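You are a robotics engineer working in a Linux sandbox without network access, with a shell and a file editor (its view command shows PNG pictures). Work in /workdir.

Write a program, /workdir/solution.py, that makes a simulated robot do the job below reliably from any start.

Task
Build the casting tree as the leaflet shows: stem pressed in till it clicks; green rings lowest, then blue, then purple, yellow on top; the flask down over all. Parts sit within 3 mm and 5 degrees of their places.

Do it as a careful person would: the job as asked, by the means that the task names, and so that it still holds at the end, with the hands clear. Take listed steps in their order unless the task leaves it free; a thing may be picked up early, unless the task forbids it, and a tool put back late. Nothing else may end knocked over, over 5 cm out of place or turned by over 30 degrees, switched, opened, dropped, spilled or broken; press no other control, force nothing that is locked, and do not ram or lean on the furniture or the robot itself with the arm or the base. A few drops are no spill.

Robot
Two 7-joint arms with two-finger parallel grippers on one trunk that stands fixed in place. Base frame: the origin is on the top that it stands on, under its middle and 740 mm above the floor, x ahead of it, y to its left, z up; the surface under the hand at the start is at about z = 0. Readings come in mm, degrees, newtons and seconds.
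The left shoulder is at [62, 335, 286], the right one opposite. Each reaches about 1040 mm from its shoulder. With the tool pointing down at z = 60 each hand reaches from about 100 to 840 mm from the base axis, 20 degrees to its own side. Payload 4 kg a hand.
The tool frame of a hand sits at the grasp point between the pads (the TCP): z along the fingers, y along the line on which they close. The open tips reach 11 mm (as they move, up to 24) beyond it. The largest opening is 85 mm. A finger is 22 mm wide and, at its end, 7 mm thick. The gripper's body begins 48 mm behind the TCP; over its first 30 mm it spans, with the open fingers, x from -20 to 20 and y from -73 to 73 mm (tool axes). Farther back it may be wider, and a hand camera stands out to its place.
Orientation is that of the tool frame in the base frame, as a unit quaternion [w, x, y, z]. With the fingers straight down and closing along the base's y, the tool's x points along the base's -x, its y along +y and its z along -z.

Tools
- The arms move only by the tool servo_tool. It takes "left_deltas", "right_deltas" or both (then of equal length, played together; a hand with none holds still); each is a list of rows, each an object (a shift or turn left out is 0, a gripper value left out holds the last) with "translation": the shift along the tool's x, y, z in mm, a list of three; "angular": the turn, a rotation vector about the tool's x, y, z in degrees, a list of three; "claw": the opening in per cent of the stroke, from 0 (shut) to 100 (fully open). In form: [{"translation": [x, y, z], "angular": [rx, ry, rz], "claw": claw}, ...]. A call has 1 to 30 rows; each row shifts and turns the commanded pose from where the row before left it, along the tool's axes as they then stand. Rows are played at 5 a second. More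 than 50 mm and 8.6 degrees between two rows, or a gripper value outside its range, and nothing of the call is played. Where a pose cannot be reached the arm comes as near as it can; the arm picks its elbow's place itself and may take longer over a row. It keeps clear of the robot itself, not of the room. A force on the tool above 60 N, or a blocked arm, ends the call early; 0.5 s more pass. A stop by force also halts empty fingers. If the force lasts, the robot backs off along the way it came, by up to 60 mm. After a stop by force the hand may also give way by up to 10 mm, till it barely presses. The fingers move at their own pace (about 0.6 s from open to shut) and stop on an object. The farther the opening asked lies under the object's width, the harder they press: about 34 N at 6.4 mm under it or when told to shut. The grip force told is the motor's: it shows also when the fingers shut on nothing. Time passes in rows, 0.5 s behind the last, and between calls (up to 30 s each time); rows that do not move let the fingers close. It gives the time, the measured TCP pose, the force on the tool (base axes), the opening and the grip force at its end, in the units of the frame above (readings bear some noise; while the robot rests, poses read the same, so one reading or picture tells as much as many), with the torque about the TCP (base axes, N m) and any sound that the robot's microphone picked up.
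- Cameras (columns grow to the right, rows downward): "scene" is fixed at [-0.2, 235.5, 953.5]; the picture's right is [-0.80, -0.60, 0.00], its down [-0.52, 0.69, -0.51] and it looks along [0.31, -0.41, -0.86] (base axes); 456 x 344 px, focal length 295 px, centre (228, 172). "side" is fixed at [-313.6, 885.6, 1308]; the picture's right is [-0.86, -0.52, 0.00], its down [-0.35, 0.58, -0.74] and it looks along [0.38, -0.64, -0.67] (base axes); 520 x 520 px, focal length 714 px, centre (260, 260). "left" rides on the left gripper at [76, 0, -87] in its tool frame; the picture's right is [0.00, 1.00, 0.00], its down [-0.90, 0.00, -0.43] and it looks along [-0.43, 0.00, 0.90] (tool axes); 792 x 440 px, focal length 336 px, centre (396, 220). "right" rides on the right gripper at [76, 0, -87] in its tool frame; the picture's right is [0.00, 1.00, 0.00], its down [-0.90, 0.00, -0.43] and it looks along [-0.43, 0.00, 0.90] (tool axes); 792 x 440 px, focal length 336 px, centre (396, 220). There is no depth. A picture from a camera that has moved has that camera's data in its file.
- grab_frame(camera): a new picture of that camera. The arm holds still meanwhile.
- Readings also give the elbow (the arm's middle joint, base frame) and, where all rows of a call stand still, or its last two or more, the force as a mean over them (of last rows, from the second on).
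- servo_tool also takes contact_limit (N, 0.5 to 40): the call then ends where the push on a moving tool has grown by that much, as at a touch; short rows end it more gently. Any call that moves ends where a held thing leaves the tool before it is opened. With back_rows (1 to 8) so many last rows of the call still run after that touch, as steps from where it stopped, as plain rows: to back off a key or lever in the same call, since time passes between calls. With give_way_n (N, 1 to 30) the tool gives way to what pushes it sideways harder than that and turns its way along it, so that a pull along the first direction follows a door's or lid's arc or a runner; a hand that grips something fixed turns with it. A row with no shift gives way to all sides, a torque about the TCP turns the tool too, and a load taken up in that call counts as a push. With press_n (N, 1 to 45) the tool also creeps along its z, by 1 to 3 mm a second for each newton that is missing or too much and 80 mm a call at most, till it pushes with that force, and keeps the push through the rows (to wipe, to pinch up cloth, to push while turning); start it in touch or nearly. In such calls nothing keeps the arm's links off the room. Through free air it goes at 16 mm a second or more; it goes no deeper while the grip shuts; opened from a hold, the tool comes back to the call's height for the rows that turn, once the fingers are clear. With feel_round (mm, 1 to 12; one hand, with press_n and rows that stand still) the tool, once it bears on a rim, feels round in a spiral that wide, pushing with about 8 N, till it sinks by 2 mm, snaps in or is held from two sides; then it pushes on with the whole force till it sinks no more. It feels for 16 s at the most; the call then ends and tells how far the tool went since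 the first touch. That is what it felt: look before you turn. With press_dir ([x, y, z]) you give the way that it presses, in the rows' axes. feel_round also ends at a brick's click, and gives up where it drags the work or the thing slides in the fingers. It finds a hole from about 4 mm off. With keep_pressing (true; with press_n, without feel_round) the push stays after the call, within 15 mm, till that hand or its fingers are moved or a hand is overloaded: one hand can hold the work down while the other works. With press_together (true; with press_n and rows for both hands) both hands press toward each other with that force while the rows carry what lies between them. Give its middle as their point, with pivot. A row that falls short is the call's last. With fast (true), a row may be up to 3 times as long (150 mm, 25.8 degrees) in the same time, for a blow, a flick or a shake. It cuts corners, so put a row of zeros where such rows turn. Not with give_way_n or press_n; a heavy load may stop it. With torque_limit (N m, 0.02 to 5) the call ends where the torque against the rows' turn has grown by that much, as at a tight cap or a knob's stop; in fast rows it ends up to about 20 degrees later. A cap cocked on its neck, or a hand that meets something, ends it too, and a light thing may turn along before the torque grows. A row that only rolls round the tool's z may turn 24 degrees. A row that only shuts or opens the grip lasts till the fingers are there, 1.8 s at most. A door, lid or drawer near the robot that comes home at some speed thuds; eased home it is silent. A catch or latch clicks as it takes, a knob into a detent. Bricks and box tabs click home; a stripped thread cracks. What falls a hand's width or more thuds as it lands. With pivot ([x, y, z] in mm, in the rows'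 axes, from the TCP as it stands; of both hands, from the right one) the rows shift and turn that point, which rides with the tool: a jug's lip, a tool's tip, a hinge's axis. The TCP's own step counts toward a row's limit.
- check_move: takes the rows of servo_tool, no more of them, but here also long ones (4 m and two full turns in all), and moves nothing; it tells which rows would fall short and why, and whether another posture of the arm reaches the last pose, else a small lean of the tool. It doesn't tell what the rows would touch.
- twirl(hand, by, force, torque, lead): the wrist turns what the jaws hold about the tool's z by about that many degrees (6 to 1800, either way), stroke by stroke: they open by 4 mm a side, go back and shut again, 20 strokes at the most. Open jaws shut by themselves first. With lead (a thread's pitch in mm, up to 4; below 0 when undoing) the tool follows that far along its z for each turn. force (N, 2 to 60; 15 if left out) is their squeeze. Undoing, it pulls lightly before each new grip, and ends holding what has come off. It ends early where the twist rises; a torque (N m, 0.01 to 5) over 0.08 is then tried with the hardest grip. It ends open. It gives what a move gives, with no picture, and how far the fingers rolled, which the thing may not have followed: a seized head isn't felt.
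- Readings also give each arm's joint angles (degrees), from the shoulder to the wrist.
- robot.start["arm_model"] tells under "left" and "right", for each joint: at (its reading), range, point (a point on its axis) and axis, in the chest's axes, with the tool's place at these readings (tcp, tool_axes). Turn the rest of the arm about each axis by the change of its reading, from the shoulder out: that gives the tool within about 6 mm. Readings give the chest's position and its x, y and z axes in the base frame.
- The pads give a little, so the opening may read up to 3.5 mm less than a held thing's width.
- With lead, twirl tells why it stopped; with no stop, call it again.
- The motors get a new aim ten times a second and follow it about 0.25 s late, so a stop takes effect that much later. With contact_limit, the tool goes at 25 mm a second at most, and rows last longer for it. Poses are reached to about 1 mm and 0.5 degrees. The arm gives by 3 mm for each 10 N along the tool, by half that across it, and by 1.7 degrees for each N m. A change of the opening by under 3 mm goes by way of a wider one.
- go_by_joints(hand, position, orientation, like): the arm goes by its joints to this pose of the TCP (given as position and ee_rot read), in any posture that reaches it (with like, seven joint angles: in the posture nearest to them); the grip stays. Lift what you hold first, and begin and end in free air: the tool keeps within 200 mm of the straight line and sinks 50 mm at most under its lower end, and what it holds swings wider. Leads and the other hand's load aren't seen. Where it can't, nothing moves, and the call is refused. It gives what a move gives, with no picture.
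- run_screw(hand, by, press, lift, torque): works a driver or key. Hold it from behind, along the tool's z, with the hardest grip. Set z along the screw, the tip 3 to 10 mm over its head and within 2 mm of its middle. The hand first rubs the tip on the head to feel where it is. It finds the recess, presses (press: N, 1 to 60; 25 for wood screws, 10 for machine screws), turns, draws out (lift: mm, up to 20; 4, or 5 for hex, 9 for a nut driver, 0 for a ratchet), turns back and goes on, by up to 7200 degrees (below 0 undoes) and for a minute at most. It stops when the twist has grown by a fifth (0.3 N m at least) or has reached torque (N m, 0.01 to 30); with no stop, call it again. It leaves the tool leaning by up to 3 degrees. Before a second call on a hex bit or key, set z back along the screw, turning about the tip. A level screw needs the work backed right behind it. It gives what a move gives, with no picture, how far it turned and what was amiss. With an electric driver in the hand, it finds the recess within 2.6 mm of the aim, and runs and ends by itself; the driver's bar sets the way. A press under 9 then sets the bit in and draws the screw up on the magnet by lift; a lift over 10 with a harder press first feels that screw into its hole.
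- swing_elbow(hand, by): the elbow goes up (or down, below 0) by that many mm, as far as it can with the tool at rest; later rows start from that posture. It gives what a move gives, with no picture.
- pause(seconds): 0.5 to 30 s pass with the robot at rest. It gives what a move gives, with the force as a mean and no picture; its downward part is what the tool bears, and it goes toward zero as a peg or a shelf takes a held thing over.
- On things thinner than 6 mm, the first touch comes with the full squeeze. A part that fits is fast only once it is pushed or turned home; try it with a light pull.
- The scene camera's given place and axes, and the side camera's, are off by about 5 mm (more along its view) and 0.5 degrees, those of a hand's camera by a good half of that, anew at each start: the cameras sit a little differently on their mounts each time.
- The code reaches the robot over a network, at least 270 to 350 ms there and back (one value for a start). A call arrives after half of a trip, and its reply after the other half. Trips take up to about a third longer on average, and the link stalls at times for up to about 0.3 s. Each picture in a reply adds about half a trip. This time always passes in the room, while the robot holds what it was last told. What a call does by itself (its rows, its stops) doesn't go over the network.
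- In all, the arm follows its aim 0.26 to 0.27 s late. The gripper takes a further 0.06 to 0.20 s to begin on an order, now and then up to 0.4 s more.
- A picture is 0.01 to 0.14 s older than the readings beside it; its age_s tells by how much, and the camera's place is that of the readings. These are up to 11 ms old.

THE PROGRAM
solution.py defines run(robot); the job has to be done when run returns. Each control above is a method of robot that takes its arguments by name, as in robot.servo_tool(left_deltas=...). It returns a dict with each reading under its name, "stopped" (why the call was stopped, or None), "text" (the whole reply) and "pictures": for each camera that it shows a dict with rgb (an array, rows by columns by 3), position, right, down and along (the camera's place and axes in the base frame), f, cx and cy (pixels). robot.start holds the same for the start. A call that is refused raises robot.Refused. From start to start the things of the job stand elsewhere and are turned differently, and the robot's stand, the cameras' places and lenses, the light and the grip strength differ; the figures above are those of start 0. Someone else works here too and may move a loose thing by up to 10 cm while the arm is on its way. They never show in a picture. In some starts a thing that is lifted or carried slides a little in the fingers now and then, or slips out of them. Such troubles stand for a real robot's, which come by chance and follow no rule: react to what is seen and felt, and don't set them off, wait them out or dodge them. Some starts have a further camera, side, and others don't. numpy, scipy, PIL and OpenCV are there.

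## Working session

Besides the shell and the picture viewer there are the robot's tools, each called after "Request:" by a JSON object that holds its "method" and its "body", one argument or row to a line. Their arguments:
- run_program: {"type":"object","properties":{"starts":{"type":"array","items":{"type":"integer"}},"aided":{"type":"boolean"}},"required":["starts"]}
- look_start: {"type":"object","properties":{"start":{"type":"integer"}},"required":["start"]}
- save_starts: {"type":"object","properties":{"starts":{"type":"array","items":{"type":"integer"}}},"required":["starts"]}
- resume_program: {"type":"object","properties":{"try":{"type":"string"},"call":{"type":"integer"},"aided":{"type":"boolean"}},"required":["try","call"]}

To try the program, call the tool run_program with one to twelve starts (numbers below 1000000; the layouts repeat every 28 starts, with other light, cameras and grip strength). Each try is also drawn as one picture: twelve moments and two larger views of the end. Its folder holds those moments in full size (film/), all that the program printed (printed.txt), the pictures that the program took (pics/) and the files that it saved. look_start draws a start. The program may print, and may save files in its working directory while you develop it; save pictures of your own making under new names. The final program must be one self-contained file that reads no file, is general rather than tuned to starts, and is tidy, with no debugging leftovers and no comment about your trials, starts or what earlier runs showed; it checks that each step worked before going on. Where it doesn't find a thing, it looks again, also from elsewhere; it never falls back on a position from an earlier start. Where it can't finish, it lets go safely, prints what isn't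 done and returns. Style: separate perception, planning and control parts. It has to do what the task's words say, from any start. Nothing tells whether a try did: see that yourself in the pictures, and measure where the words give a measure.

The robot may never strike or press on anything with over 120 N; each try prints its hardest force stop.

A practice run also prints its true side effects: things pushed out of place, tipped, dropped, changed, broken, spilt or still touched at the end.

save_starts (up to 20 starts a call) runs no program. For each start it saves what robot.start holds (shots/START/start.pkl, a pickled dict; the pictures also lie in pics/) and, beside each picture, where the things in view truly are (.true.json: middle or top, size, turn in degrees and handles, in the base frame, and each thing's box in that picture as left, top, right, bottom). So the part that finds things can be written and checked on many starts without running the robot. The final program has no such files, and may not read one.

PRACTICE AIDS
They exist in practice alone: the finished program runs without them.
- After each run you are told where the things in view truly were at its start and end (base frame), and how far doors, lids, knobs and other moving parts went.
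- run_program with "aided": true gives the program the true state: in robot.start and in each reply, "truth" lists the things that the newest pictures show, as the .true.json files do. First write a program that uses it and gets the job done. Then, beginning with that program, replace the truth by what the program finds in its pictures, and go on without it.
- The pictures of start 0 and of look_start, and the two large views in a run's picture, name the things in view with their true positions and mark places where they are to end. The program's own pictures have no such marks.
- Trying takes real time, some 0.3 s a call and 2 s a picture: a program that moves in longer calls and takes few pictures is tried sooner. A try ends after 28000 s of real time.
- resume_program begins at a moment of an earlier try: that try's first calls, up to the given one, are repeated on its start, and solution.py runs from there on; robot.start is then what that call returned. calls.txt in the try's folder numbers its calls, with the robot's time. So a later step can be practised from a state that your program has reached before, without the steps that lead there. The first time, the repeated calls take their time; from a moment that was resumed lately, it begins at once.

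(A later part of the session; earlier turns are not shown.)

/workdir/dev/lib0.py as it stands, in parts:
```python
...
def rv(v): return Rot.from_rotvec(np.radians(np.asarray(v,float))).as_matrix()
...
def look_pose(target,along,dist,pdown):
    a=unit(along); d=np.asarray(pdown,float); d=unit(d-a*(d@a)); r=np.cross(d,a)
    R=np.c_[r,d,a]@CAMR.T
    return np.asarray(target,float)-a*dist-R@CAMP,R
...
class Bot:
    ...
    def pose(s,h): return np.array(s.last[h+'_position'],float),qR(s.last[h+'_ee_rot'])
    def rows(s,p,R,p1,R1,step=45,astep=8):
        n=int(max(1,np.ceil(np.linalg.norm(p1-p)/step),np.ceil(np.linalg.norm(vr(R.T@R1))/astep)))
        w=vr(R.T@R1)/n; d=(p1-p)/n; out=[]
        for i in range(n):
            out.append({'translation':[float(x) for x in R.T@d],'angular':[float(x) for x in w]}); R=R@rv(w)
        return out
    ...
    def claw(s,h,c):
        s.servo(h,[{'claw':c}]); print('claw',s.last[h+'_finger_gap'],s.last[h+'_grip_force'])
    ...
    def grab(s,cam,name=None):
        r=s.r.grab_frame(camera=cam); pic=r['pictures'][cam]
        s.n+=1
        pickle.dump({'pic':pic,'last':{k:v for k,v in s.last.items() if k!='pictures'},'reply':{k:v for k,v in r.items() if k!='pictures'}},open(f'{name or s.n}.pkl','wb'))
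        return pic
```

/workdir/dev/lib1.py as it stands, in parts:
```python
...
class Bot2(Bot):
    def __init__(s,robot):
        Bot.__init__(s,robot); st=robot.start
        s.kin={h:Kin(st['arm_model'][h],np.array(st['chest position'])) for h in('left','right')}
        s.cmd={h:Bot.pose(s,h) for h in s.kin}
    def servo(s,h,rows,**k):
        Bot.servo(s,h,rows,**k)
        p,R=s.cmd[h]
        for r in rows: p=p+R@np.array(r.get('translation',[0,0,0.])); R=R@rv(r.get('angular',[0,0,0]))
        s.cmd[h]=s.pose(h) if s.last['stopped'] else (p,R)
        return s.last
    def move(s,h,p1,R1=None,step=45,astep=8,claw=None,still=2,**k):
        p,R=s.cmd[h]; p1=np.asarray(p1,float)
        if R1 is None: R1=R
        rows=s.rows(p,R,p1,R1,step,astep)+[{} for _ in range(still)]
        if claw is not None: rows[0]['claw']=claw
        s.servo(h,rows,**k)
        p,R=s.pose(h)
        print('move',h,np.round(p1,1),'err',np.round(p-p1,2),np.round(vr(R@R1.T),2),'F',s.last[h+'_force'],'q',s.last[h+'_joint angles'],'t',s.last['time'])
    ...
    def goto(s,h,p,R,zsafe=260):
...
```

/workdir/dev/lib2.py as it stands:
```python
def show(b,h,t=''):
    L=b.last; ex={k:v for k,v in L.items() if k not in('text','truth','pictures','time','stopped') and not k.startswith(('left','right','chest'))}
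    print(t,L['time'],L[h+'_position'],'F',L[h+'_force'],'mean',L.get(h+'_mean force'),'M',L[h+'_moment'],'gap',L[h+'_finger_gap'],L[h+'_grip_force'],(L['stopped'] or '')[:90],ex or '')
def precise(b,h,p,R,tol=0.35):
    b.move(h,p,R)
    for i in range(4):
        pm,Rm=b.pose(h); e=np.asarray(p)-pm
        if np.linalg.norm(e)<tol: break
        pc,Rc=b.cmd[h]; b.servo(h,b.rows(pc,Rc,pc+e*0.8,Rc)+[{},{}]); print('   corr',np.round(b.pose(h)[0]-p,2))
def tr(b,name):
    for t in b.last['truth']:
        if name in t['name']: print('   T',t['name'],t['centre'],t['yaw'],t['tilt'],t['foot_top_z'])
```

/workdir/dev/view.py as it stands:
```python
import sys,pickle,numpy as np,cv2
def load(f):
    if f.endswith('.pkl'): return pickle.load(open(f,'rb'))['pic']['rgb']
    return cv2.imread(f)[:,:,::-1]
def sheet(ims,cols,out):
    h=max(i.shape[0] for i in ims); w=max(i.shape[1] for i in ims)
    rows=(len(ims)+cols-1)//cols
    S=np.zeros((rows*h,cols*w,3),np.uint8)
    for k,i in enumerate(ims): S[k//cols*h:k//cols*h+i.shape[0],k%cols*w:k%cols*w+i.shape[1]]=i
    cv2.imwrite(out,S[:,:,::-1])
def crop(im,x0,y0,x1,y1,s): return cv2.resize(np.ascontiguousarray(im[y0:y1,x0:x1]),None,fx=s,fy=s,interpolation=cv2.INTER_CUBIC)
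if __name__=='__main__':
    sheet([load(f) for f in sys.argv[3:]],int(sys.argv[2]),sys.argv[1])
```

View /workdir/start0/pics/000_scene.png

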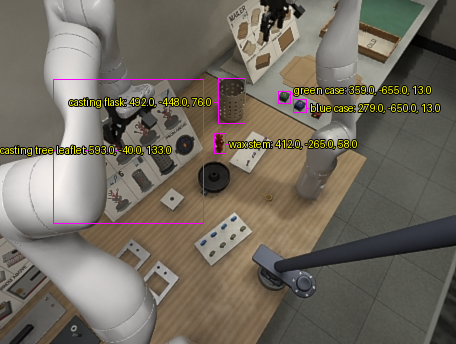

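```bash
cd /workdir; cat dev/e5.py; cat runs/008_start0/calls.txt | tail -20; cat tools_list.py; python tools_list.py 2>/dev/null | head -40; cat dev/ba.py dev/fpad.py dev/fstem.py dev/fbase.py
```

```text
def run(robot):
    b=Bot2(robot); np.set_printoptions(suppress=True); h='right'
    b.move('left',[400,330,350],down(-30))
    S=np.array([412.6,-265.1,0]); B=np.array([348.8,-149.95,0])
    b.goto(h,S+[0,0,200],down(90),200)
    b.move(h,S+[0,0,160],down(90),claw=25); b.grab(h,'pre')
    precise(b,h,S+[0,0,127.5],down(90))
    b.claw(h,0); show(b,h,'grip'); b.grab(h,'grip')
    b.move(h,S+[0,0,215],down(90)); show(b,h,'lift'); b.grab(h,'lift'); tr(b,'stem')
    precise(b,h,B+[0,0,127.5+58],down(90+56.3)); b.grab(h,'over'); tr(b,'stem')
    for k in range(22):
        b.servo(h,[{'translation':[0,0,1.5 if k<10 else 1]},{},{}]); show(b,h,f'in{k}')
        if b.last[h+'_force'][2]>35: break
    print(b.last['text'])
    b.grab(h,'in'); tr(b,'stem')
    b.claw(h,30); show(b,h,'open')
    b.move(h,B+[0,0,230],down(90+56.3)); b.grab(h,'out'); tr(b,'stem')
24 37.0 s servo_tool
25 38.5 s servo_tool
26 40.0 s servo_tool
27 41.5 s servo_tool
28 43.0 s servo_tool
29 44.5 s servo_tool
30 46.0 s servo_tool
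31 47.5 s servo_tool
32 49.0 s servo_tool
33 50.5 s servo_tool
34 51.9 s servo_tool
35 53.4 s servo_tool
36 54.9 s servo_tool
37 56.4 s servo_tool
38 57.9 s servo_tool
39 59.4 s servo_tool
40 59.7 s grab_frame
41 61.7 s servo_tool
42 63.4 s servo_tool
43 63.7 s grab_frame
import json,glob,sys
for s in range(28):
    t=json.load(open(f'shots/{s}/pics/000_scene.true.json'))['things']
    seen={}
    for f in glob.glob(f'shots/{s}/pics/*.true.json'):
        for x in json.load(open(f))['things']:
            seen[(x['name'],tuple(x['centre']))]=x
    print('---',s)
    for (n,c),x in seen.items():
        if 'signet' in n or 'plain' in n:
            print('  ',n[:6],[int(v) for v in c],int(x['yaw']),x['tilt'],end=';')
    print()
    for (n,c),x in seen.items():
        if not('signet' in n or 'plain' in n):
            print('  ',n,[int(v) for v in c],[int(v) for v in x['size']],int(x['yaw']),x['tilt'], {k:v for k,v in x.items() if k not in('name','centre','size','yaw','tilt','foot_top_z','box')})
--- 0
   signet [184, 71, 26] -97 0;   signet [174, 30, 26] -109 0;   signet [164, -11, 26] -101 0;   signet [154, -52, 26] -113 0;   plain  [229, 60, 25] -97 0;   plain  [219, 19, 25] -109 0;   plain  [209, -22, 25] -101 0;   plain  [199, -63, 25] -113 0;
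   claw ring pattern [285, -270, 26] [23, 7, 44] -80 0 {}
   claw ring pattern [287, -312, 26] [23, 7, 44] -92 0 {}
   crest ring pattern [161, -209, 4] [24, 14, 44] -85 83 {}
   casting flask [492, -448, 76] [102, 102, 152] 159 0 {}
   wax stem [412, -265, 58] [38, 40, 116] -146 0 {}
   green case [359, -655, 13] [37, 37, 26] -87 0 {}
   casting tree leaflet [593, -40, 133] [420, 193, 265] -98 0 {}
   blue case [279, -650, 13] [37, 37, 26] -94 0 {}
--- 1
   signet [184, 117, 26] -91 0;   signet [179, 75, 26] -103 0;   signet [173, 34, 26] -95 0;   signet [168, -8, 26] -107 0;   plain  [230, 111, 25] -91 0;   plain  [224, 69, 25] -103 0;   plain  [219, 28, 25] -95 0;   plain  [213, -14, 25] -107 0;
   claw ring pattern [315, -219, 26] [23, 7, 44] -106 0 {}
   claw ring pattern [298, -258, 26] [23, 7, 44] -118 0 {}
   claw ring pattern [282, -296, 26] [23, 7, 44] -110 0 {}
   claw ring pattern [265, -335, 26] [23, 7, 44] -122 0 {}
   crest ring pattern [371, -160, 4] [24, 14, 44] 95 83 {}
   casting flask [486, -365, 76] [102, 102, 152] 53 0 {}
   wax stem [169, -160, 58] [38, 40, 116] -176 0 {}
   stem rest [419, 100, 9] [60, 60, 18] -90 0 {}
--- 2
   signet [152, 87, 26] -54 0;   signet [172, 50, 26] -66 0;   signet [193, 14, 26] -58 0;   signet [214, -23, 26] -70 0;   plain  [192, 109, 25] -54 0;   plain  [213, 73, 25] -66 0;   plain  [233, 36, 25] -58 0;   plain  [254, 0, 25] -70 0;
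   claw ring pattern [319, -293, 26] [23, 7, 44] -57 0 {}
   claw ring pattern [338, -330, 26] [23, 7, 44] -69 0 {}
   claw ring pattern [357, -368, 26] [23, 7, 44] -61 0 {}
   claw ring pattern [376, -405, 26] [23, 7, 44] -73 0 {}
   crest ring pattern [453, -189, 4] [24, 14, 44] 1 83 {}
   casting flask [329, -510, 76] [102, 102, 152] 92 0 {}
   wax stem [443, -113, 58] [38, 40, 116] -138 0 {}
   casting tree leaflet [604, -123, 133] [420, 193, 265] -90 0 {}
--- 3
   signet [231, 238, 26] -108 0;   signet [213, 200, 26] -120 0;   signet [195, 162, 26] -112 0;   signet [177, 124, 26] -124 0;   plain  [272, 218, 25] -108 0;   plain  [236, 142, 25] -112 0;
   crest ring pattern [597, -273, 4] [24, 14, 44] -22 83 {}
   casting flask [415, -383, 76] [102, 102, 152] 22 0 {}
   wax stem [313, 27, 58] [38, 40, 116] -44 0 {}
   stem rest [419, 100, 9] [60, 60, 18] -90 0 {}
   thumb nut [484, 415, 8] [30, 30, 16] 90 0 {}
   casting tree leaflet [603, -12, 133] [420, 193, 265] -92 0 {}
   window frame [389, 395, 6] [222, 86, 12] -90 0 {}
   thumb nut [484, 490, 8] [30, 30, 16] 90 0 {}
import sys,glob,pickle,numpy as np,cv2,itertools
from scipy.optimize import least_squares
from lib0 import *
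def loadv(f):
    d=pickle.load(open(f,'rb')); P=d['pic']
    R=np.c_[P['right'],P['down'],P['along']]; U,_,V=np.linalg.svd(R); 
    return dict(rgb=P['rgb'],R=U@V,p=np.array(P['position']),f=P['f'],last=d['last'])
def feats(v):
    g=cv2.cvtColor(v['rgb'],cv2.COLOR_RGB2GRAY); m=np.full(g.shape,255,np.uint8)
    cv2.fillPoly(m,[np.array([[235,280],[290,280],[290,440],[0,440],[0,400],[150,360]]),np.array([[557,280],[500,280],[500,440],[792,440],[792,400],[640,360]])],0); m[420:]=0
    k,d=cv2.SIFT_create(contrastThreshold=0.015,enable_precise_upscale=True).detectAndCompute(g,m)
    v['k']=np.array([x.pt for x in k]); v['d']=d
def rays(v,uv,x):
    f=v['f']*(1+x[6]); n=(uv+0.5-[396,220])/f; r2=(n**2).sum(1,keepdims=True); n=n*(1+x[7]*r2+x[8]*r2*r2)
    R=v['R']@rv(x[3:6]); d=np.c_[n,np.ones(len(n))]@R.T
    return v['p']+v['R']@x[:3],d/np.linalg.norm(d,axis=1,keepdims=True)
def epi(a,b,ua,ub,x):
    oa,da=rays(a,ua,x); ob,db=rays(b,ub,x); n=np.cross(da,db); s=np.linalg.norm(n,axis=1)
    e=(n@(ob-oa))/s
    ta=np.einsum('ij,ij->i',np.cross(ob-oa,db),n)/s**2
    return e,oa+da*ta[:,None],s
if __name__=='__main__':
  for tag in 'rl':
    V=[loadv(f'{sys.argv[1]}/{tag}{i}.pkl') for i in range(11)]
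    for v in V: feats(v)
    M=[]
    for i,j in itertools.combinations(range(len(V)),2):
        m=[a for a,b in cv2.BFMatcher().knnMatch(V[i]['d'],V[j]['d'],k=2) if a.distance<0.7*b.distance]
        ua=V[i]['k'][[a.queryIdx for a in m]]; ub=V[j]['k'][[a.trainIdx for a in m]]
        e,X,s=epi(V[i],V[j],ua,ub,np.zeros(9)); ok=(abs(e)<6)&(s>0.08)&(X[:,2]>-20)&(X[:,2]<280)
        if ok.sum()>5: M.append((i,j,ua[ok],ub[ok]))
    for free in ([0,1,2,3,4,5],[0,1,2,3,4,5,6],list(range(9))):
        def res(y):
            x=np.zeros(9); x[free]=y
            return np.concatenate([epi(V[i],V[j],ua,ub,x)[0] for i,j,ua,ub in M])
        r=least_squares(res,np.zeros(len(free)),loss='cauchy',f_scale=0.4)
        print(tag,len(r.fun),np.round(r.x,4),'mad',np.median(abs(r.fun)),'before',np.median(abs(res(r.x*0))),np.round(np.sqrt(np.diag(np.linalg.inv(r.jac.T@r.jac)))*.4,3))
    x=r.x
    print([(i,j,round(float(np.median(epi(V[i],V[j],ua,ub,x)[0])),2)) for i,j,ua,ub in M])
    h={'r':'right','l':'left'}[tag]
    for v in V[:4]:
        R=qR(v['last'][h+'_ee_rot']); print(np.round(R.T@(v['p']-v['last'][h+'_position']),2),np.round(vr(CAMR.T@R.T@v['R']),2))
from fit0 import *
import ba,itertools,glob
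from view import sheet
def pads(g,tip,ln,rc,th,xo=0):
    t=np.radians([0,22.5,45,67.5,90]); poly=[(sx*(11-rc+rc*np.cos(a))+xo,tip-rc+rc*np.sin(a)) for sx in(1,-1) for a in t]+[(11+xo,tip-ln),(-11+xo,tip-ln)]
    return [np.array([[x,s*y,z] for x,z in poly for y in(g/2,g/2+th)]) for s in(-1,1)]
def toolview(f,cal):
    v=View(f); v.p0=CAMP.copy(); v.R0=CAMR.copy(); v.setcal(cal); return v
def pad_obs(v,parts,reach):
    X=np.concatenate(parts); a,b,t,n=outline(parts,v,1.5); X3=X[a]+(X[b]-X[a])*t[:,None]; uv=v.proj(X); P=uv[a]+(uv[b]-uv[a])*t[:,None]
    keep=((abs(X3[:,1])<43.5)&(X3[:,2]>-22))|(X3[:,2]>3)
    a,b,t,n,P=a[keep],b[keep],t[keep],n[keep],P[keep]
    g=np.log(v.im.mean(2)+15); d,ok=edges(v,-g/0.8,P,n,reach)
    return a[ok],b[ok],t[ok],n[ok],(P+n*d[:,None])[ok]
if __name__=='__main__':
  data={}
  for tag in 'lr':
    fs=sorted(glob.glob(f'../runs/007_start0/{tag}[0-9]*.pkl'))+sorted(glob.glob(f'../runs/007_start0/s{tag}*.pkl'))
    V=[ba.loadv(f) for f in fs]
    for v in V: ba.feats(v)
    M=[]; c0=np.r_[{'l':[-0.1,-0.2,-0.5,-0.08,-0.09,0],'r':[2.0,-4.3,-2.0,.35,-.18,.25]}[tag],0,0,0]
    for i,j in itertools.combinations(range(len(V)),2):
        m=[a for a,b in cv2.BFMatcher().knnMatch(V[i]['d'],V[j]['d'],k=2) if a.distance<0.7*b.distance]
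        if len(m)<6: continue
        ua=V[i]['k'][[a.queryIdx for a in m]]; ub=V[j]['k'][[a.trainIdx for a in m]]
        e,X,s=ba.epi(V[i],V[j],ua,ub,c0); ok=(abs(e)<2)&(s>0.08)&(X[:,2]>-20)&(X[:,2]<280)
        if ok.sum()>8: M.append((i,j,ua[ok],ub[ok]))
    data[tag]=(V,M,[toolview(f,c0[:6]) for f in fs],c0[:6])
  x=np.r_[data['l'][3],data['r'][3],11,37.5,3,7.5,0,85.25]
  for reach in(5,3,2,1.5):
    obs={}
    for k,tag in enumerate('lr'):
        obs[tag]=[]
        for v in data[tag][2]: v.setcal(x[6*k:6*k+6]); obs[tag].append(pad_obs(v,pads(x[17],*x[12:17]),reach))
    def res(x,split=False):
        r=[];r2=[]; X=np.concatenate(pads(x[17],*x[12:17]))
        for k,tag in enumerate('lr'):
            V,M,T,_=data[tag]; c=x[6*k:6*k+6]
            r+=[ba.epi(V[i],V[j],ua,ub,np.r_[c,0,0,0])[0]*min(1,(20/len(ua))**.5) for i,j,ua,ub in M]
            T[0].setcal(c); uv=T[0].proj(X)
            r2+=[((uv[a]+(uv[b]-uv[a])*t[:,None]-Q)*n).sum(1)*.5 for a,b,t,n,Q in obs[tag]]
        if split: return np.concatenate(r),np.concatenate(r2)*2
        return np.concatenate(r+r2+[[(x[13]-37.5),(x[17]-85.25)*.01,x[16]*50]])
    r=least_squares(res,x,loss='cauchy',f_scale=0.3); x=r.x
    print(x,[np.median(abs(e)) for e in res(x,True)])
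  print(np.sqrt(np.diag(np.linalg.inv(r.jac.T@r.jac)))*.3)
  sheet([draw(data[t][2][i],[pads(x[17],*x[12:17])[k]],5) for t,i in(('l',0),('r',3)) for k in(0,1)],4,'../v/a.png')
from fit0 import *
from view import sheet
D='../runs/007_start0/'
CL=np.array([-0.1,-0.2,-0.5,-0.08,-0.09,0]); CRr=np.array([2.0,-4.3,-2.0,.35,-.18,.25])
V=[View(D+n+'.pkl',CL) for n in 'sl0 sl1 sl2 sl3 sl4 sl6'.split()]+[View(D+n+'.pkl',CRr) for n in 'sr2 sr3 sr4'.split()]
for v in V[:6]: print(np.round(v.p))
names='x y z yaw top rtop ztap rtap ztap2 rcore zsk2 zsk1 rsk foot rs ang0 ang1 ang2 z0 z1 z2 m0 m1 m2 fyaw'.split()
x0=[412,-265,0,-146+45,116,4.25,103,5,98,6,23,14,11,4.5,4.25,42,42,42,40,66,92,16,16,16,45]
def stem(x):
    g=dict(zip(names,x)); P=[frus(g['ztap'],g['rtop'],g['top'],g['rtop']),frus(g['ztap2'],g['rcore'],g['ztap'],g['rtap']),frus(g['zsk2'],g['rcore'],g['ztap2'],g['rcore']),frus(g['zsk1'],g['rsk'],g['zsk2'],g['rcore']),box(-g['foot'],g['foot'],-g['foot'],g['foot'],0,g['zsk1'])@rv([0,0,g['fyaw']]).T]
    for t in range(3):
        for k in range(4):
            az=np.radians(90*k+45*(t%2)); e=np.array([np.cos(az),np.sin(az),0]); an=np.radians(g[f'ang{t}']); a=e*np.sin(an)+[0,0,np.cos(an)]; m=e*g[f'm{t}']+[0,0,g[f'z{t}']]
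            P.append(np.r_[circ(m,a,g['rs']),circ(m-a*20,a,g['rs'])])
    R=rv([0,0,g['yaw']]); return [p@R.T+x[:3] for p in P]
def soft(v):
    r,g,b=cv2.split(v.im); return np.clip(((r-g)/(r+g+4)-0.16)/0.2,0,1)
n=len(x0); x0=x0+[0]*(3*len(V)); base=[v.p.copy() for v in V]
def hook(x,k,v): v.p=base[k]+x[n+3*k:n+3*k+3]
x,r,obs=fit(stem,x0,V,soft,free=range(n),reaches=(12,8,6,4,3),hook=hook)
x,r,obs=fit(stem,x,V,soft,reaches=(4,3,2,1.5,1.5),hook=hook,prior=lambda z:z[n:]*0.8)
print(dict(zip(names,np.round(x[:n],2).tolist())),np.median(abs(r.fun)),len(r.fun)); print(x[n:].reshape(-1,3))
sheet([draw(V[i],stem(x),3)[::-1,::-1] for i in(0,1,3,5,6)],5,'../v/a.png')
from cal0 import *
from view import sheet
import glob
V=[V0(f'../runs/{n}.pkl','right') for n in '004_start0/base 004_start0/stem0 004_start0/stem2 004_start0/claw 006_start0/s3 006_start0/after 007_start0/sr2 007_start0/sr3 007_start0/sr4 005_start0/b0'.split()]
# circles: (r,z) with gradient search
C=np.array([[57.5,46],[54,46],[52,34],[20,34],[12.5,52],[57.5,27.]]); x=np.r_[349,-150,C.ravel()]
t=np.radians(np.arange(0,360,3)); E=np.c_[np.cos(t),np.sin(t),0*t]
def pts(x,k): return E*x[2+2*k]+[x[0],x[1],x[3+2*k]]
for reach in(4,3,3,2,2,1.5,1,1):
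    obs=[]
    for v in V:
        g=np.log(cv2.GaussianBlur(v.im.mean(2),(0,0),0.6)+10)
        for k in range(6):
            X=pts(x,k); P=v.proj(X); n=v.proj(X+np.c_[-E[:,1],E[:,0],E[:,2]]*.1)-P; n=np.c_[n[:,1],-n[:,0]]; n/=np.linalg.norm(n,axis=1,keepdims=True)
            o=np.arange(-reach-.75,reach+.76,.25); s=samp(g,P[:,None]+n[:,None]*o[None,:,None]); gr=abs(s[:,4:]-s[:,:-4]); j=gr.argmax(1); d=o[2:-2][j]
            tc=(v.p-X); face=(tc*E).sum(1)/tc[:,2]
            vis=[face>-9,face>-9,face<0,face>-0.3,face>-9,face>0.1][k]
            ok=vis&(gr.max(1)>0.07)&(j>0)&(j<gr.shape[1]-1)&(P[:,0]>3)&(P[:,0]<788)&(P[:,1]>3)&(P[:,1]<436)
            obs.append((v,k,ok,n[ok],(P+n*d[:,None])[ok]))
    res=lambda x:np.concatenate([((v.proj(pts(x,k)[ok])-Q)*n).sum(1) for v,k,ok,n,Q in obs])
    r=least_squares(res,x,loss='cauchy',f_scale=.4); x=r.x
print(x[:2],x[2:].reshape(-1,2),np.median(abs(r.fun)))
def top(v,c,z,half,res):
    a=np.arange(-half,half+.001,res); X=np.stack(np.broadcast_arrays(c[0]-a[:,None],c[1]-a[None,:],z),-1); return samp(v.rgb,v.proj(X))
g=lambda a:(255*(a/255.)**0.5).astype(np.uint8)
ims=[g(top(V[i],x[:2],x[11],15,.05)) for i in(0,5,9)]+[g(top(V[i],x[:2],4,90,.3)) for i in(1,2,8)]
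for im in ims:
    for k in range(0,601,100): im[k,::6]=(0,255,0); im[::6,k]=(0,255,0)
sheet(ims,3,'../v/a.png')
```

```bash
cd /workdir; cat > dev/e7.py <<'EOF'
def trn(b,name,near,r=40):
    for t in b.last['truth']:
        if name in t['name'] and np.linalg.norm(np.array(t['centre'])-near)<r: print('   T',t['name'],t['centre'],t['yaw'],t['tilt'],t['foot_top_z'],t['size'])
def ringtool(C,up,plane,al,flip,back=17):
    # C ring centre, up ring axis (away from peg), plane: tangential direction; al: angle; flip camera side
    n=np.cross(plane,up); z=-(np.cos(np.radians(al))*up-np.sin(np.radians(al))*n); y=plane*flip; x=np.cross(y,z)
    return C-z*back,np.c_[x,y,z]
def socket(B,tier,az):
    e=np.array([np.cos(np.radians(az)),np.sin(np.radians(az)),0]); a=e*np.sin(np.radians(40))+[0,0,np.cos(np.radians(40))]
    return B+e*15.9+[0,0,38+39.6+27*tier],a,np.cross([0,0,1.],e)
def run(robot):
    b=Bot2(robot) if 'arm_model' in robot.start else None
    np.set_printoptions(suppress=True); h='right'
    B=np.array([348.8,-149.95,0]); Z=np.array([0,0,1.])
    b.claw(h,100)
    for i,(yaw,tilt,d) in enumerate([(45,45,170),(90,50,170),(135,45,170),(180,50,170)]):
        Rz=rv([0,0,yaw+180]); al=Rz@np.array([np.sin(np.radians(tilt)),0,-np.cos(np.radians(tilt))])
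        Rz=rv([0,0,yaw]); al=Rz@np.array([np.sin(np.radians(tilt)),0,-np.cos(np.radians(tilt))])
        p,R=look_pose(B+[0,0,110],al,d,Rz@[1,0,0])
        if i==0: b.goto(h,p,R,240)
        else: b.move(h,p,R)
        b.grab(h,f't{i}')
    C=np.array([164,-11,35.]); pl=rv([0,0,-101])@[1,0,0]
    p,R=ringtool(C,Z,pl,20,1); print(R)
    b.goto(h,p+[0,0,60],R,240); b.claw(h,38); b.grab(h,'pre')
    b.move(h,p,R); b.grab(h,'at'); b.claw(h,0); show(b,h,'grip'); b.grab(h,'grip'); trn(b,'signet',C)
    for k in range(5):
        b.servo(h,b.rows(*b.cmd[h],b.cmd[h][0]+[0,0,3],R)+[{},{}]); show(b,h,f'up{k}')
    b.move(h,p+[0,0,100],R); b.grab(h,'lift'); trn(b,'signet',C+[0,0,100])
    M,a,t=socket(B,0,-135)
    p,R=ringtool(M+a*36,a,t,20,1); print(R)
    b.goto(h,p+a*40,R,240); b.move(h,p,R); b.grab(h,'over'); trn(b,'signet',M+a*36)
    for k in range(22):
        b.servo(h,b.rows(*b.cmd[h],b.cmd[h][0]-a*(3 if k==0 else 1),R)+[{},{}]); show(b,h,f'in{k}')
        d=b.pose(h)[0]-p; print('     along',round(d@a+5,1),'lat',np.round([d@t,d@np.cross(t,a)],2),'Fa',round(np.array(b.last[h+'_mean force'])@a,1))
        if np.linalg.norm(b.last[h+'_force'])>10: break
    b.grab(h,'in'); trn(b,'signet',M+a*20)
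    b.claw(h,36); show(b,h,'open')
    b.move(h,b.cmd[h][0]-R[:,2]*50,R); b.grab(h,'out'); trn(b,'signet',M+a*20)
EOF
python - <<'EOF'
import pickle
s=pickle.load(open('/workdir/shots/0/start.pkl','rb'))
open('/workdir/dev/am0.py','w').write('AM0='+repr({k:s[k] for k in('arm_model','chest position')})+'\n')
print(list(s.keys()))
EOF
head -c 600 dev/e6.py; grep -n "arm_model" dev/*.py | cut -c1-150; cat dev/lib0.py dev/lib1.py dev/lib2.py dev/e7.py > solution.py
```

```text
['stopped', 'text', 'time', 'left_position', 'left_ee_rot', 'left_force', 'left_moment', 'left_finger_gap', 'left_grip_force', 'left_joint angles', 'left_elbow', 'right_position', 'right_ee_rot', 'right_force', 'right_moment', 'right_finger_gap', 'right_grip_force', 'right_joint angles', 'right_elbow', 'chest position', 'chest axes', 'pictures', 'arm_model']
def run(robot):
    b=Bot2(robot); np.set_printoptions(suppress=True); h='right'
    b.claw(h,100)
    def views(h,T,lst,tag,zs=230):
        for i,(yaw,tilt,d,up) in enumerate(lst):
            Rz=rv([0,0,yaw]); al=Rz@np.array([np.sin(np.radians(tilt)),0,-np.cos(np.radians(tilt))])
            p,R=look_pose(np.array(T),al,d,Rz@[1,0,0])
            if i==0: b.goto(h,p,R,zs)
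            else:
                p0,R0=b.cmd[h]; b.move(h,p+[0,0,40],R,still=0); b.move(h,p,R)
            b.grab(h,f'{tag}{i}')
    views(h,[288,-333,15],[(90,20,190,0),(130,35,170,0),(170,40,160,0),(180,55,150,0),(180,15dev/am0.py:1:AM0={'arm_model': {'left': {'at': [27.03, 30.36, -23.68, 57.13, 11.75, 94.57, 133.19], 'range': [[-175.0, 175.0], [-126.0, 126.0], [-175.
dev/e7.py:12:    b=Bot2(robot) if 'arm_model' in robot.start else None
dev/lib1.py:34:        s.kin={h:Kin(st['arm_model'][h],np.array(st['chest position'])) for h in('left','right')}
```

Request:
{"method": "resume_program", "body": {
  "try": "008_start0",
  "call": 43,
  "aided": true
}}

```text
start 0: the program ran to its end; ended at 143 s after 51 calls; force stops 0; side effects: none; picture: runs/010_start0/film.png
truly, at the start (base frame, mm): signet ring pattern middle [184.0, 71.0, 26.0], turned -97.0 degrees; signet ring pattern middle [174.0, 30.0, 26.0], turned -109.0 degrees; signet ring pattern middle [164.0, -11.0, 26.0], turned -101.0 degrees; signet ring pattern middle [154.0, -52.0, 26.0], turned -113.0 degrees; plain band pattern middle [229.0, 60.0, 25.0], turned -97.0 degrees; plain band pattern middle [219.0, 19.0, 25.0], turned -109.0 degrees; plain band pattern middle [209.0, -22.0, 25.0], turned -101.0 degrees; plain band pattern middle [199.0, -63.0, 25.0], turned -113.0 degrees; claw ring pattern middle [285.0, -270.0, 26.0], turned -80.0 degrees; claw ring pattern middle [287.0, -312.0, 26.0], turned -92.0 degrees; crest ring pattern middle [161.0, -209.0, 4.0], turned -85.0 degrees; casting flask middle [492.0, -448.0, 76.0], turned 159.0 degrees; wax stem middle [412.0, -265.0, 58.0], turned -146.0 degrees; green case middle [359.0, -655.0, 13.0], turned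 -87.0 degrees; casting tree leaflet middle [593.0, -40.0, 133.0], turned -98.0 degrees; blue case middle [279.0, -650.0, 13.0], turned -94.0 degrees
truly, at the end (base frame, mm): signet ring pattern middle [184.0, 71.0, 26.0], turned -97.0 degrees; signet ring pattern middle [174.0, 30.0, 26.0], turned -109.0 degrees; signet ring pattern middle [332.0, -168.0, 86.0], turned -44.0 degrees; signet ring pattern middle [154.0, -53.0, 26.0], turned -113.0 degrees; plain band pattern middle [229.0, 60.0, 25.0], turned -97.0 degrees; plain band pattern middle [219.0, 19.0, 25.0], turned -109.0 degrees; plain band pattern middle [209.0, -22.0, 25.0], turned -101.0 degrees; plain band pattern middle [199.0, -63.0, 25.0], turned -113.0 degrees; claw ring pattern middle [285.0, -270.0, 26.0], turned -80.0 degrees; claw ring pattern middle [287.0, -312.0, 26.0], turned -92.0 degrees; crest ring pattern middle [161.0, -209.0, 4.0], turned -85.0 degrees; casting flask middle [492.0, -448.0, 76.0], turned 159.0 degrees; wax stem middle [349.0, -150.0, 96.0], turned -90.0 degrees; drilled block middle [311.0, -332.0, 8.0], turned -87.0 degrees; stem rest middle [419.0, 0.0, 9.0], turned -90.0 degrees; drilled block middle [191.0, 4.0, 8.0], turned -104.0 degrees
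6] F [-0.6, -2.9, 3.8] mean [-0.48, -2.04, 3.98] M [0.03, -0.05, -0.02] gap 22.7 34.2  
     along -1.3 lat [ 0.67 -0.37] Fa 4.2
in6 121.5 [321.1, -178.4, 116.4] F [0.6, -4.1, 6.7] mean [0.82, -3.71, 6.01] M [-0.04, -0.12, -0.07] gap 22.7 33.5  
     along -2.0 lat [ 0.53 -0.89] Fa 5.9
in7 123.0 [321.0, -178.4, 116.4] F [-0.1, -4.4, 7.8] mean [-0.07, -4.52, 7.61] M [-0.07, -0.09, -0.06] gap 22.7 33.9  
     along -1.9 lat [ 0.46 -0.84] Fa 7.9
in8 124.5 [322.5, -177.0, 113.7] F [2.5, -1.9, 2.7] mean [2.67, -1.94, 2.2] M [-0.03, -0.15, -0.12] gap 22.7 33.8  
     along -5.3 lat [ 0.53 -0.67] Fa 1.4
in9 126.0 [323.0, -176.6, 112.7] F [1.4, -1.3, 2.0] mean [2.49, -1.85, 2.36] M [0.01, -0.13, -0.09] gap 22.7 33.5  
     along -6.5 lat [ 0.6  -0.52] Fa 1.5
in10 127.5 [323.3, -176.3, 112.2] F [2.6, -1.9, 1.8] mean [2.54, -1.72, 1.94] M [-0.06, -0.14, -0.09] gap 22.7 33.8  
     along -7.1 lat [ 0.6  -0.52] Fa 1.1
in11 129.0 [323.9, -175.9, 111.7] F [1.4, -1.5, 2.0] mean [2.25, -1.53, 1.54] M [-0.01, -0.14, -0.07] gap 22.7 33.7  
     along -8.0 lat [ 0.74 -0.74] Fa 0.9
in12 130.4 [324.4, -175.5, 110.2] F [2.3, -1.0, 2.2] mean [2.68, -1.19, 2.04] M [-0.02, -0.13, -0.07] gap 22.7 34.3  
     along -9.5 lat [ 0.81 -0.26] Fa 0.9
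in13 131.9 [324.6, -175.2, 109.9] F [2.3, -1.1, 3.2] mean [2.22, -1.37, 2.36] M [-0.01, -0.11, -0.07] gap 22.7 34.1  
     along -10.0 lat [ 0.74 -0.34] Fa 1.4
in14 133.4 [325.0, -174.7, 109.5] F [1.2, -1.6, 3.2] mean [1.25, -1.35, 2.82] M [-0.02, -0.09, -0.03] gap 22.7 33.9  
     along -10.7 lat [ 0.67 -0.57] Fa 2.2
in15 135.0 [324.9, -174.7, 109.4] F [1.5, -2.1, 6.2] mean [1.65, -2.98, 6.8] M [0.01, -0.15, -0.06] gap 22.7 33.2  
     along -10.7 lat [ 0.6  -0.45] Fa 5.8
in16 136.4 [325.0, -174.7, 109.4] F [-1.0, -4.0, 7.3] mean [0.21, -4.04, 7.44] M [-0.04, -0.13, -0.07] gap 22.7 34.0  
     along -10.8 lat [ 0.67 -0.51] Fa 7.4
in17 137.9 [324.8, -174.8, 109.2] F [-0.7, -4.7, 9.7] mean [-1.1, -4.58, 10.67] M [-0.01, -0.09, -0.05] gap 22.7 33.8  
     along -10.8 lat [ 0.6  -0.22] Fa 10.8
   T signet ring pattern [332.0, -167.0, 86.0] -44.0 42 [66.0, 107.0] [23.0, 11.0, 44.0]
claw 30.5 0.1
open 140.7 [324.7, -174.8, 109.2] F [0.3, -0.2, -0.3] mean [0.1, 0.05, -0.01] M [0.0, 0.01, -0.02] gap 30.5 0.1  
move right [ 314.1 -184.7  152.8] err [-0.78 -0.93  0.78] [ 0.11 -0.16  0.15] F [0.1, -0.1, 0.3] q [-45.7, 38.6, -98.1, 142.6, 68.9, 42.0, -55.8] t 142.4
   T signet ring pattern [332.0, -168.0, 86.0] -44.0 46 [66.0, 105.0] [23.0, 11.0, 44.0]
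```

```bash
cd /workdir; cat runs/010_start0/printed.txt | cut -c1-200 | head -60; cd dev; python view.py ../v/a.png 2 ../runs/010_start0/{t0,t1,lift,over,in,out}.pkl
```

```text
claw 85.1 0.0
move right [ 349.3 -150.3  240. ] err [-0.7 -0.3  0.7] [0. 0. 0.] F [0.1, 0.4, 0.0] q [20.7, 9.4, -12.6, 109.5, 2.3, 61.4, -68.1] t 64.8
joints right [ 335.1 -163.7  240. ] err [-0.55 -0.    0.4 ] [ 0.05  0.17 -0.01] q [-13.4, -5.7, -33.7, 127.9, -17.5, 40.3, -144.0] t 69.7 None
   like [ -14.8   -5.8  -35.1  128.   -17.7   40.  -143.8]
move right [ 335.1 -163.7  173.7] err [-0.65 -0.4   0.09] [0.1  0.05 0.02] F [-0.4, -0.6, 0.7] q [-10.4, 4.4, -36.2, 136.4, -10.7, 22.0, -151.1] t 71.4
move right [ 348.8 -174.9  171.8] err [ 0.   -0.53 -0.28] [-0.01  0.08  0.02] F [-0.5, -0.6, -0.1] q [-40.2, 22.3, -57.3, 126.8, -8.9, 34.9, -96.9] t 74.6
move right [ 362.5 -163.7  173.7] err [ 0.15 -0.4  -0.11] [-0.17 -0.06 -0.1 ] F [-0.6, -0.6, -0.5] q [-24.5, 33.1, -55.8, 109.4, 10.0, 57.1, -78.9] t 77.7
move right [ 373.7 -150.   171.8] err [ 0.48  0.05 -0.08] [0.   0.13 0.  ] F [-0.3, -0.2, 0.4] q [-12.0, 47.8, -60.7, 92.7, 23.3, 80.7, -53.2] t 80.8
[[ 0.92242782 -0.190809   -0.33573627]
 [-0.1793018  -0.98162718  0.06526052]
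 [-0.34202014  0.         -0.93969262]]
move right [ 373.7 -150.   240. ] err [-0.22 -1.05 -0.7 ] [ 0.11 -0.1  -0.02] F [0.0, -1.0, 0.5] q [-13.5, 42.8, -64.2, 87.2, 19.3, 89.5, -52.4] t 82.7
joints right [169.7 -12.1 240. ] err [0.09 0.31 0.  ] [-0.29  0.05  0.09] q [53.5, 13.8, -0.9, 107.7, -19.2, 68.6, -56.7] t 86.8 None
   like [ 53.8  13.5  -0.5 108.  -19.4  68.3 -56.4]
move right [169.7 -12.1 111. ] err [-0.01 -0.99  0.53] [-0.15  0.04  0.19] F [0.5, -0.1, 0.2] q [51.8, 26.8, -3.1, 118.9, -23.7, 45.5, -47.2] t 88.6
claw 32.5 0.0
move right [169.7 -12.1  51. ] err [ 0.19 -0.79 -0.07] [-0.15  0.04  0.19] F [-0.5, 0.4, 0.0] q [50.2, 35.3, -5.3, 121.4, -26.9, 35.0, -42.0] t 92.6
claw 22.7 33.7
grip 94.4 [170.1, -12.8, 51.0] F [-0.6, 0.8, 0.0] mean [0.07, -0.1, 0.08] M [0.01, -0.01, 0.01] gap 22.7 33.7  
   T signet ring pattern [164.0, -11.0, 26.0] -101.0 2 [4.0, 49.0] [23.0, 11.0, 44.0]
up0 96.5 [170.2, -13.0, 54.0] F [0.2, 0.0, 0.5] mean [-0.13, -0.21, 0.03] M [-0.03, -0.05, -0.01] gap 22.7 33.5  
up1 98.0 [170.3, -13.0, 56.7] F [-0.5, 0.1, 1.1] mean [-0.36, -0.23, 0.03] M [-0.01, 0.0, -0.01] gap 22.7 33.9  
up2 99.4 [170.3, -13.0, 59.7] F [-1.2, 0.3, -0.3] mean [0.04, 0.24, -0.08] M [0.03, -0.03, 0.01] gap 22.7 34.2  
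up3 100.9 [170.0, -12.5, 63.7] F [-0.9, 0.5, 0.2] mean [0.19, -0.07, 0.11] M [0.0, -0.03, 0.01] gap 22.7 33.5  
up4 102.4 [169.7, -12.4, 65.9] F [0.9, 0.6, -1.0] mean [-0.04, 0.35, -0.24] M [-0.02, -0.01, -0.02] gap 22.7 33.9  
move right [169.7 -12.1 151. ] err [-0.51 -0.89 -0.47] [-0.15  0.04  0.19] F [0.3, 0.0, -0.4] q [52.3, 22.0, -2.4, 116.3, -21.8, 52.4, -50.5] t 104.1
   T signet ring pattern [163.0, -11.0, 126.0] -101.0 2 [103.0, 149.0] [23.0, 11.0, 44.0]
[[ 0.66446302  0.70710678  0.24184476]
 [ 0.66446302 -0.70710678  0.24184476]
 [ 0.34202014  0.         -0.93969262]]
unreachable [ 298.90216091 -199.84783909  151.79415223] -0.9202940954567964 [-15.45374116   1.47917722 -33.74791031 145.9202941  -28.90134695
  16.87664693  53.41564657]
move right [ 317.1 -181.7  121.2] err [-0.18  0.97  0.55] [-0.14  0.24 -0.09] F [-0.7, -0.2, -0.3] q [-36.4, 38.1, -85.2, 144.8, 80.8, 36.7, -66.2] t 110.5
   T signet ring pattern [324.0, -173.0, 99.0] -43.0 40 [78.0, 120.0] [23.0, 11.0, 44.0]
in0 112.6 [319.0, -179.1, 119.3] F [0.4, -0.3, -0.5] mean [0.02, -0.21, 0.02] M [-0.03, 0.0, 0.02] gap 22.7 34.2  
     along 1.5 lat [-0.46 -1.24] Fa 0.1
in1 114.1 [319.1, -179.5, 118.3] F [-0.5, 0.3, -0.4] mean [-0.27, 0.06, 0.54] M [0.0, -0.04, -0.03] gap 22.7 34.2  
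     along 0.9 lat [-0.11 -0.43] Fa 0.5
in2 115.6 [320.0, -178.8, 117.3] F [-0.4, 0.0, 0.7] mean [0.41, -0.47, -0.06] M [-0.02, -0.03, -0.03] gap 22.7 33.8  
     along -0.6 lat [ 0.04 -0.66] Fa -0.0
in3 117.1 [320.0, -178.8, 117.3] F [0.5, 0.8, -0.2] mean [0.16, -0.62, 0.29] M [-0.02, -0.01, 0.01] gap 22.7 33.5  
     along -0.6 lat [ 0.04 -0.66] Fa 0.4
in4 118.5 [320.3, -179.0, 116.8] F [1.9, 0.1, 2.1] mean [1.16, -0.37, 1.43] M [-0.03, -0.06, -0.05] gap 22.7 33.3  
     along -1.0 lat [ 0.39 -0.39] Fa 0.7
in5 120.1 [320.6, -179.1, 116.6] F [-0.6, -2.9, 3.8] mean [-0.48, -2.04, 3.98] M [0.03, -0.05, -0.02] gap 22.7 34.2  
     along -1.3 lat [ 0.67 -0.37] Fa 4.2
in6 121.5 [321.1, -178.4, 116.4] F [0.6, -4.1, 6.7] mean [0.82, -3.71, 6.01] M [-0.04, -0.12, -0.07] gap 22.7 33.5  
     along -2.0 lat [ 0.53 -0.89] Fa 5.9
in7 123.0 [321.0, -178.4, 116.4] F [-0.1, -4.4, 7.8] mean [-0.07, -4.52, 7.61] M [-0.07, -0.09, -0.06] gap 22.7 33.9  
     along -1.9 lat [ 0.46 -0.84] Fa 7.9
in8 124.5 [322.5, -177.0, 113.7] F [2.5, -1.9, 2.7] mean [2.67, -1.94, 2.2] M [-0.03, -0.15, -0.12] gap 22.7 33.8  
     along -5.3 lat [ 0.53 -0.67] Fa 1.4
in9 126.0 [323.0, -176.6, 112.7] F [1.4, -1.3, 2.0] mean [2.49, -1.85, 2.36] M [0.01, -0.13, -0.09] gap 22.7 33.5  
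     along -6.5 lat [ 0.6  -0.52] Fa 1.5
in10 127.5 [323.3, -176.3, 112.2] F [2.6, -1.9, 1.8] mean [2.54, -1.72, 1.94] M [-0.06, -0.14, -0.09] gap 22.7 33.8  
     along -7.1 lat [ 0.6  -0.52] Fa 1.1
in11 129.0 [323.9, -175.9, 111.7] F [1.4, -1.5, 2.0] mean [2.25, -1.53, 1.54] M [-0.01, -0.14, -0.07] gap 22.7 33.7  
     along -8.0 lat [ 0.74 -0.74] Fa 0.9
in12 130.4 [324.4, -175.5, 110.2] F [2.3, -1.0, 2.2] mean [2.68, -1.19, 2.04] M [-0.02, -0.13, -0.07] gap 22.7 34.3  
     along -9.5 lat [ 0.81 -0.26] Fa 0.9
```

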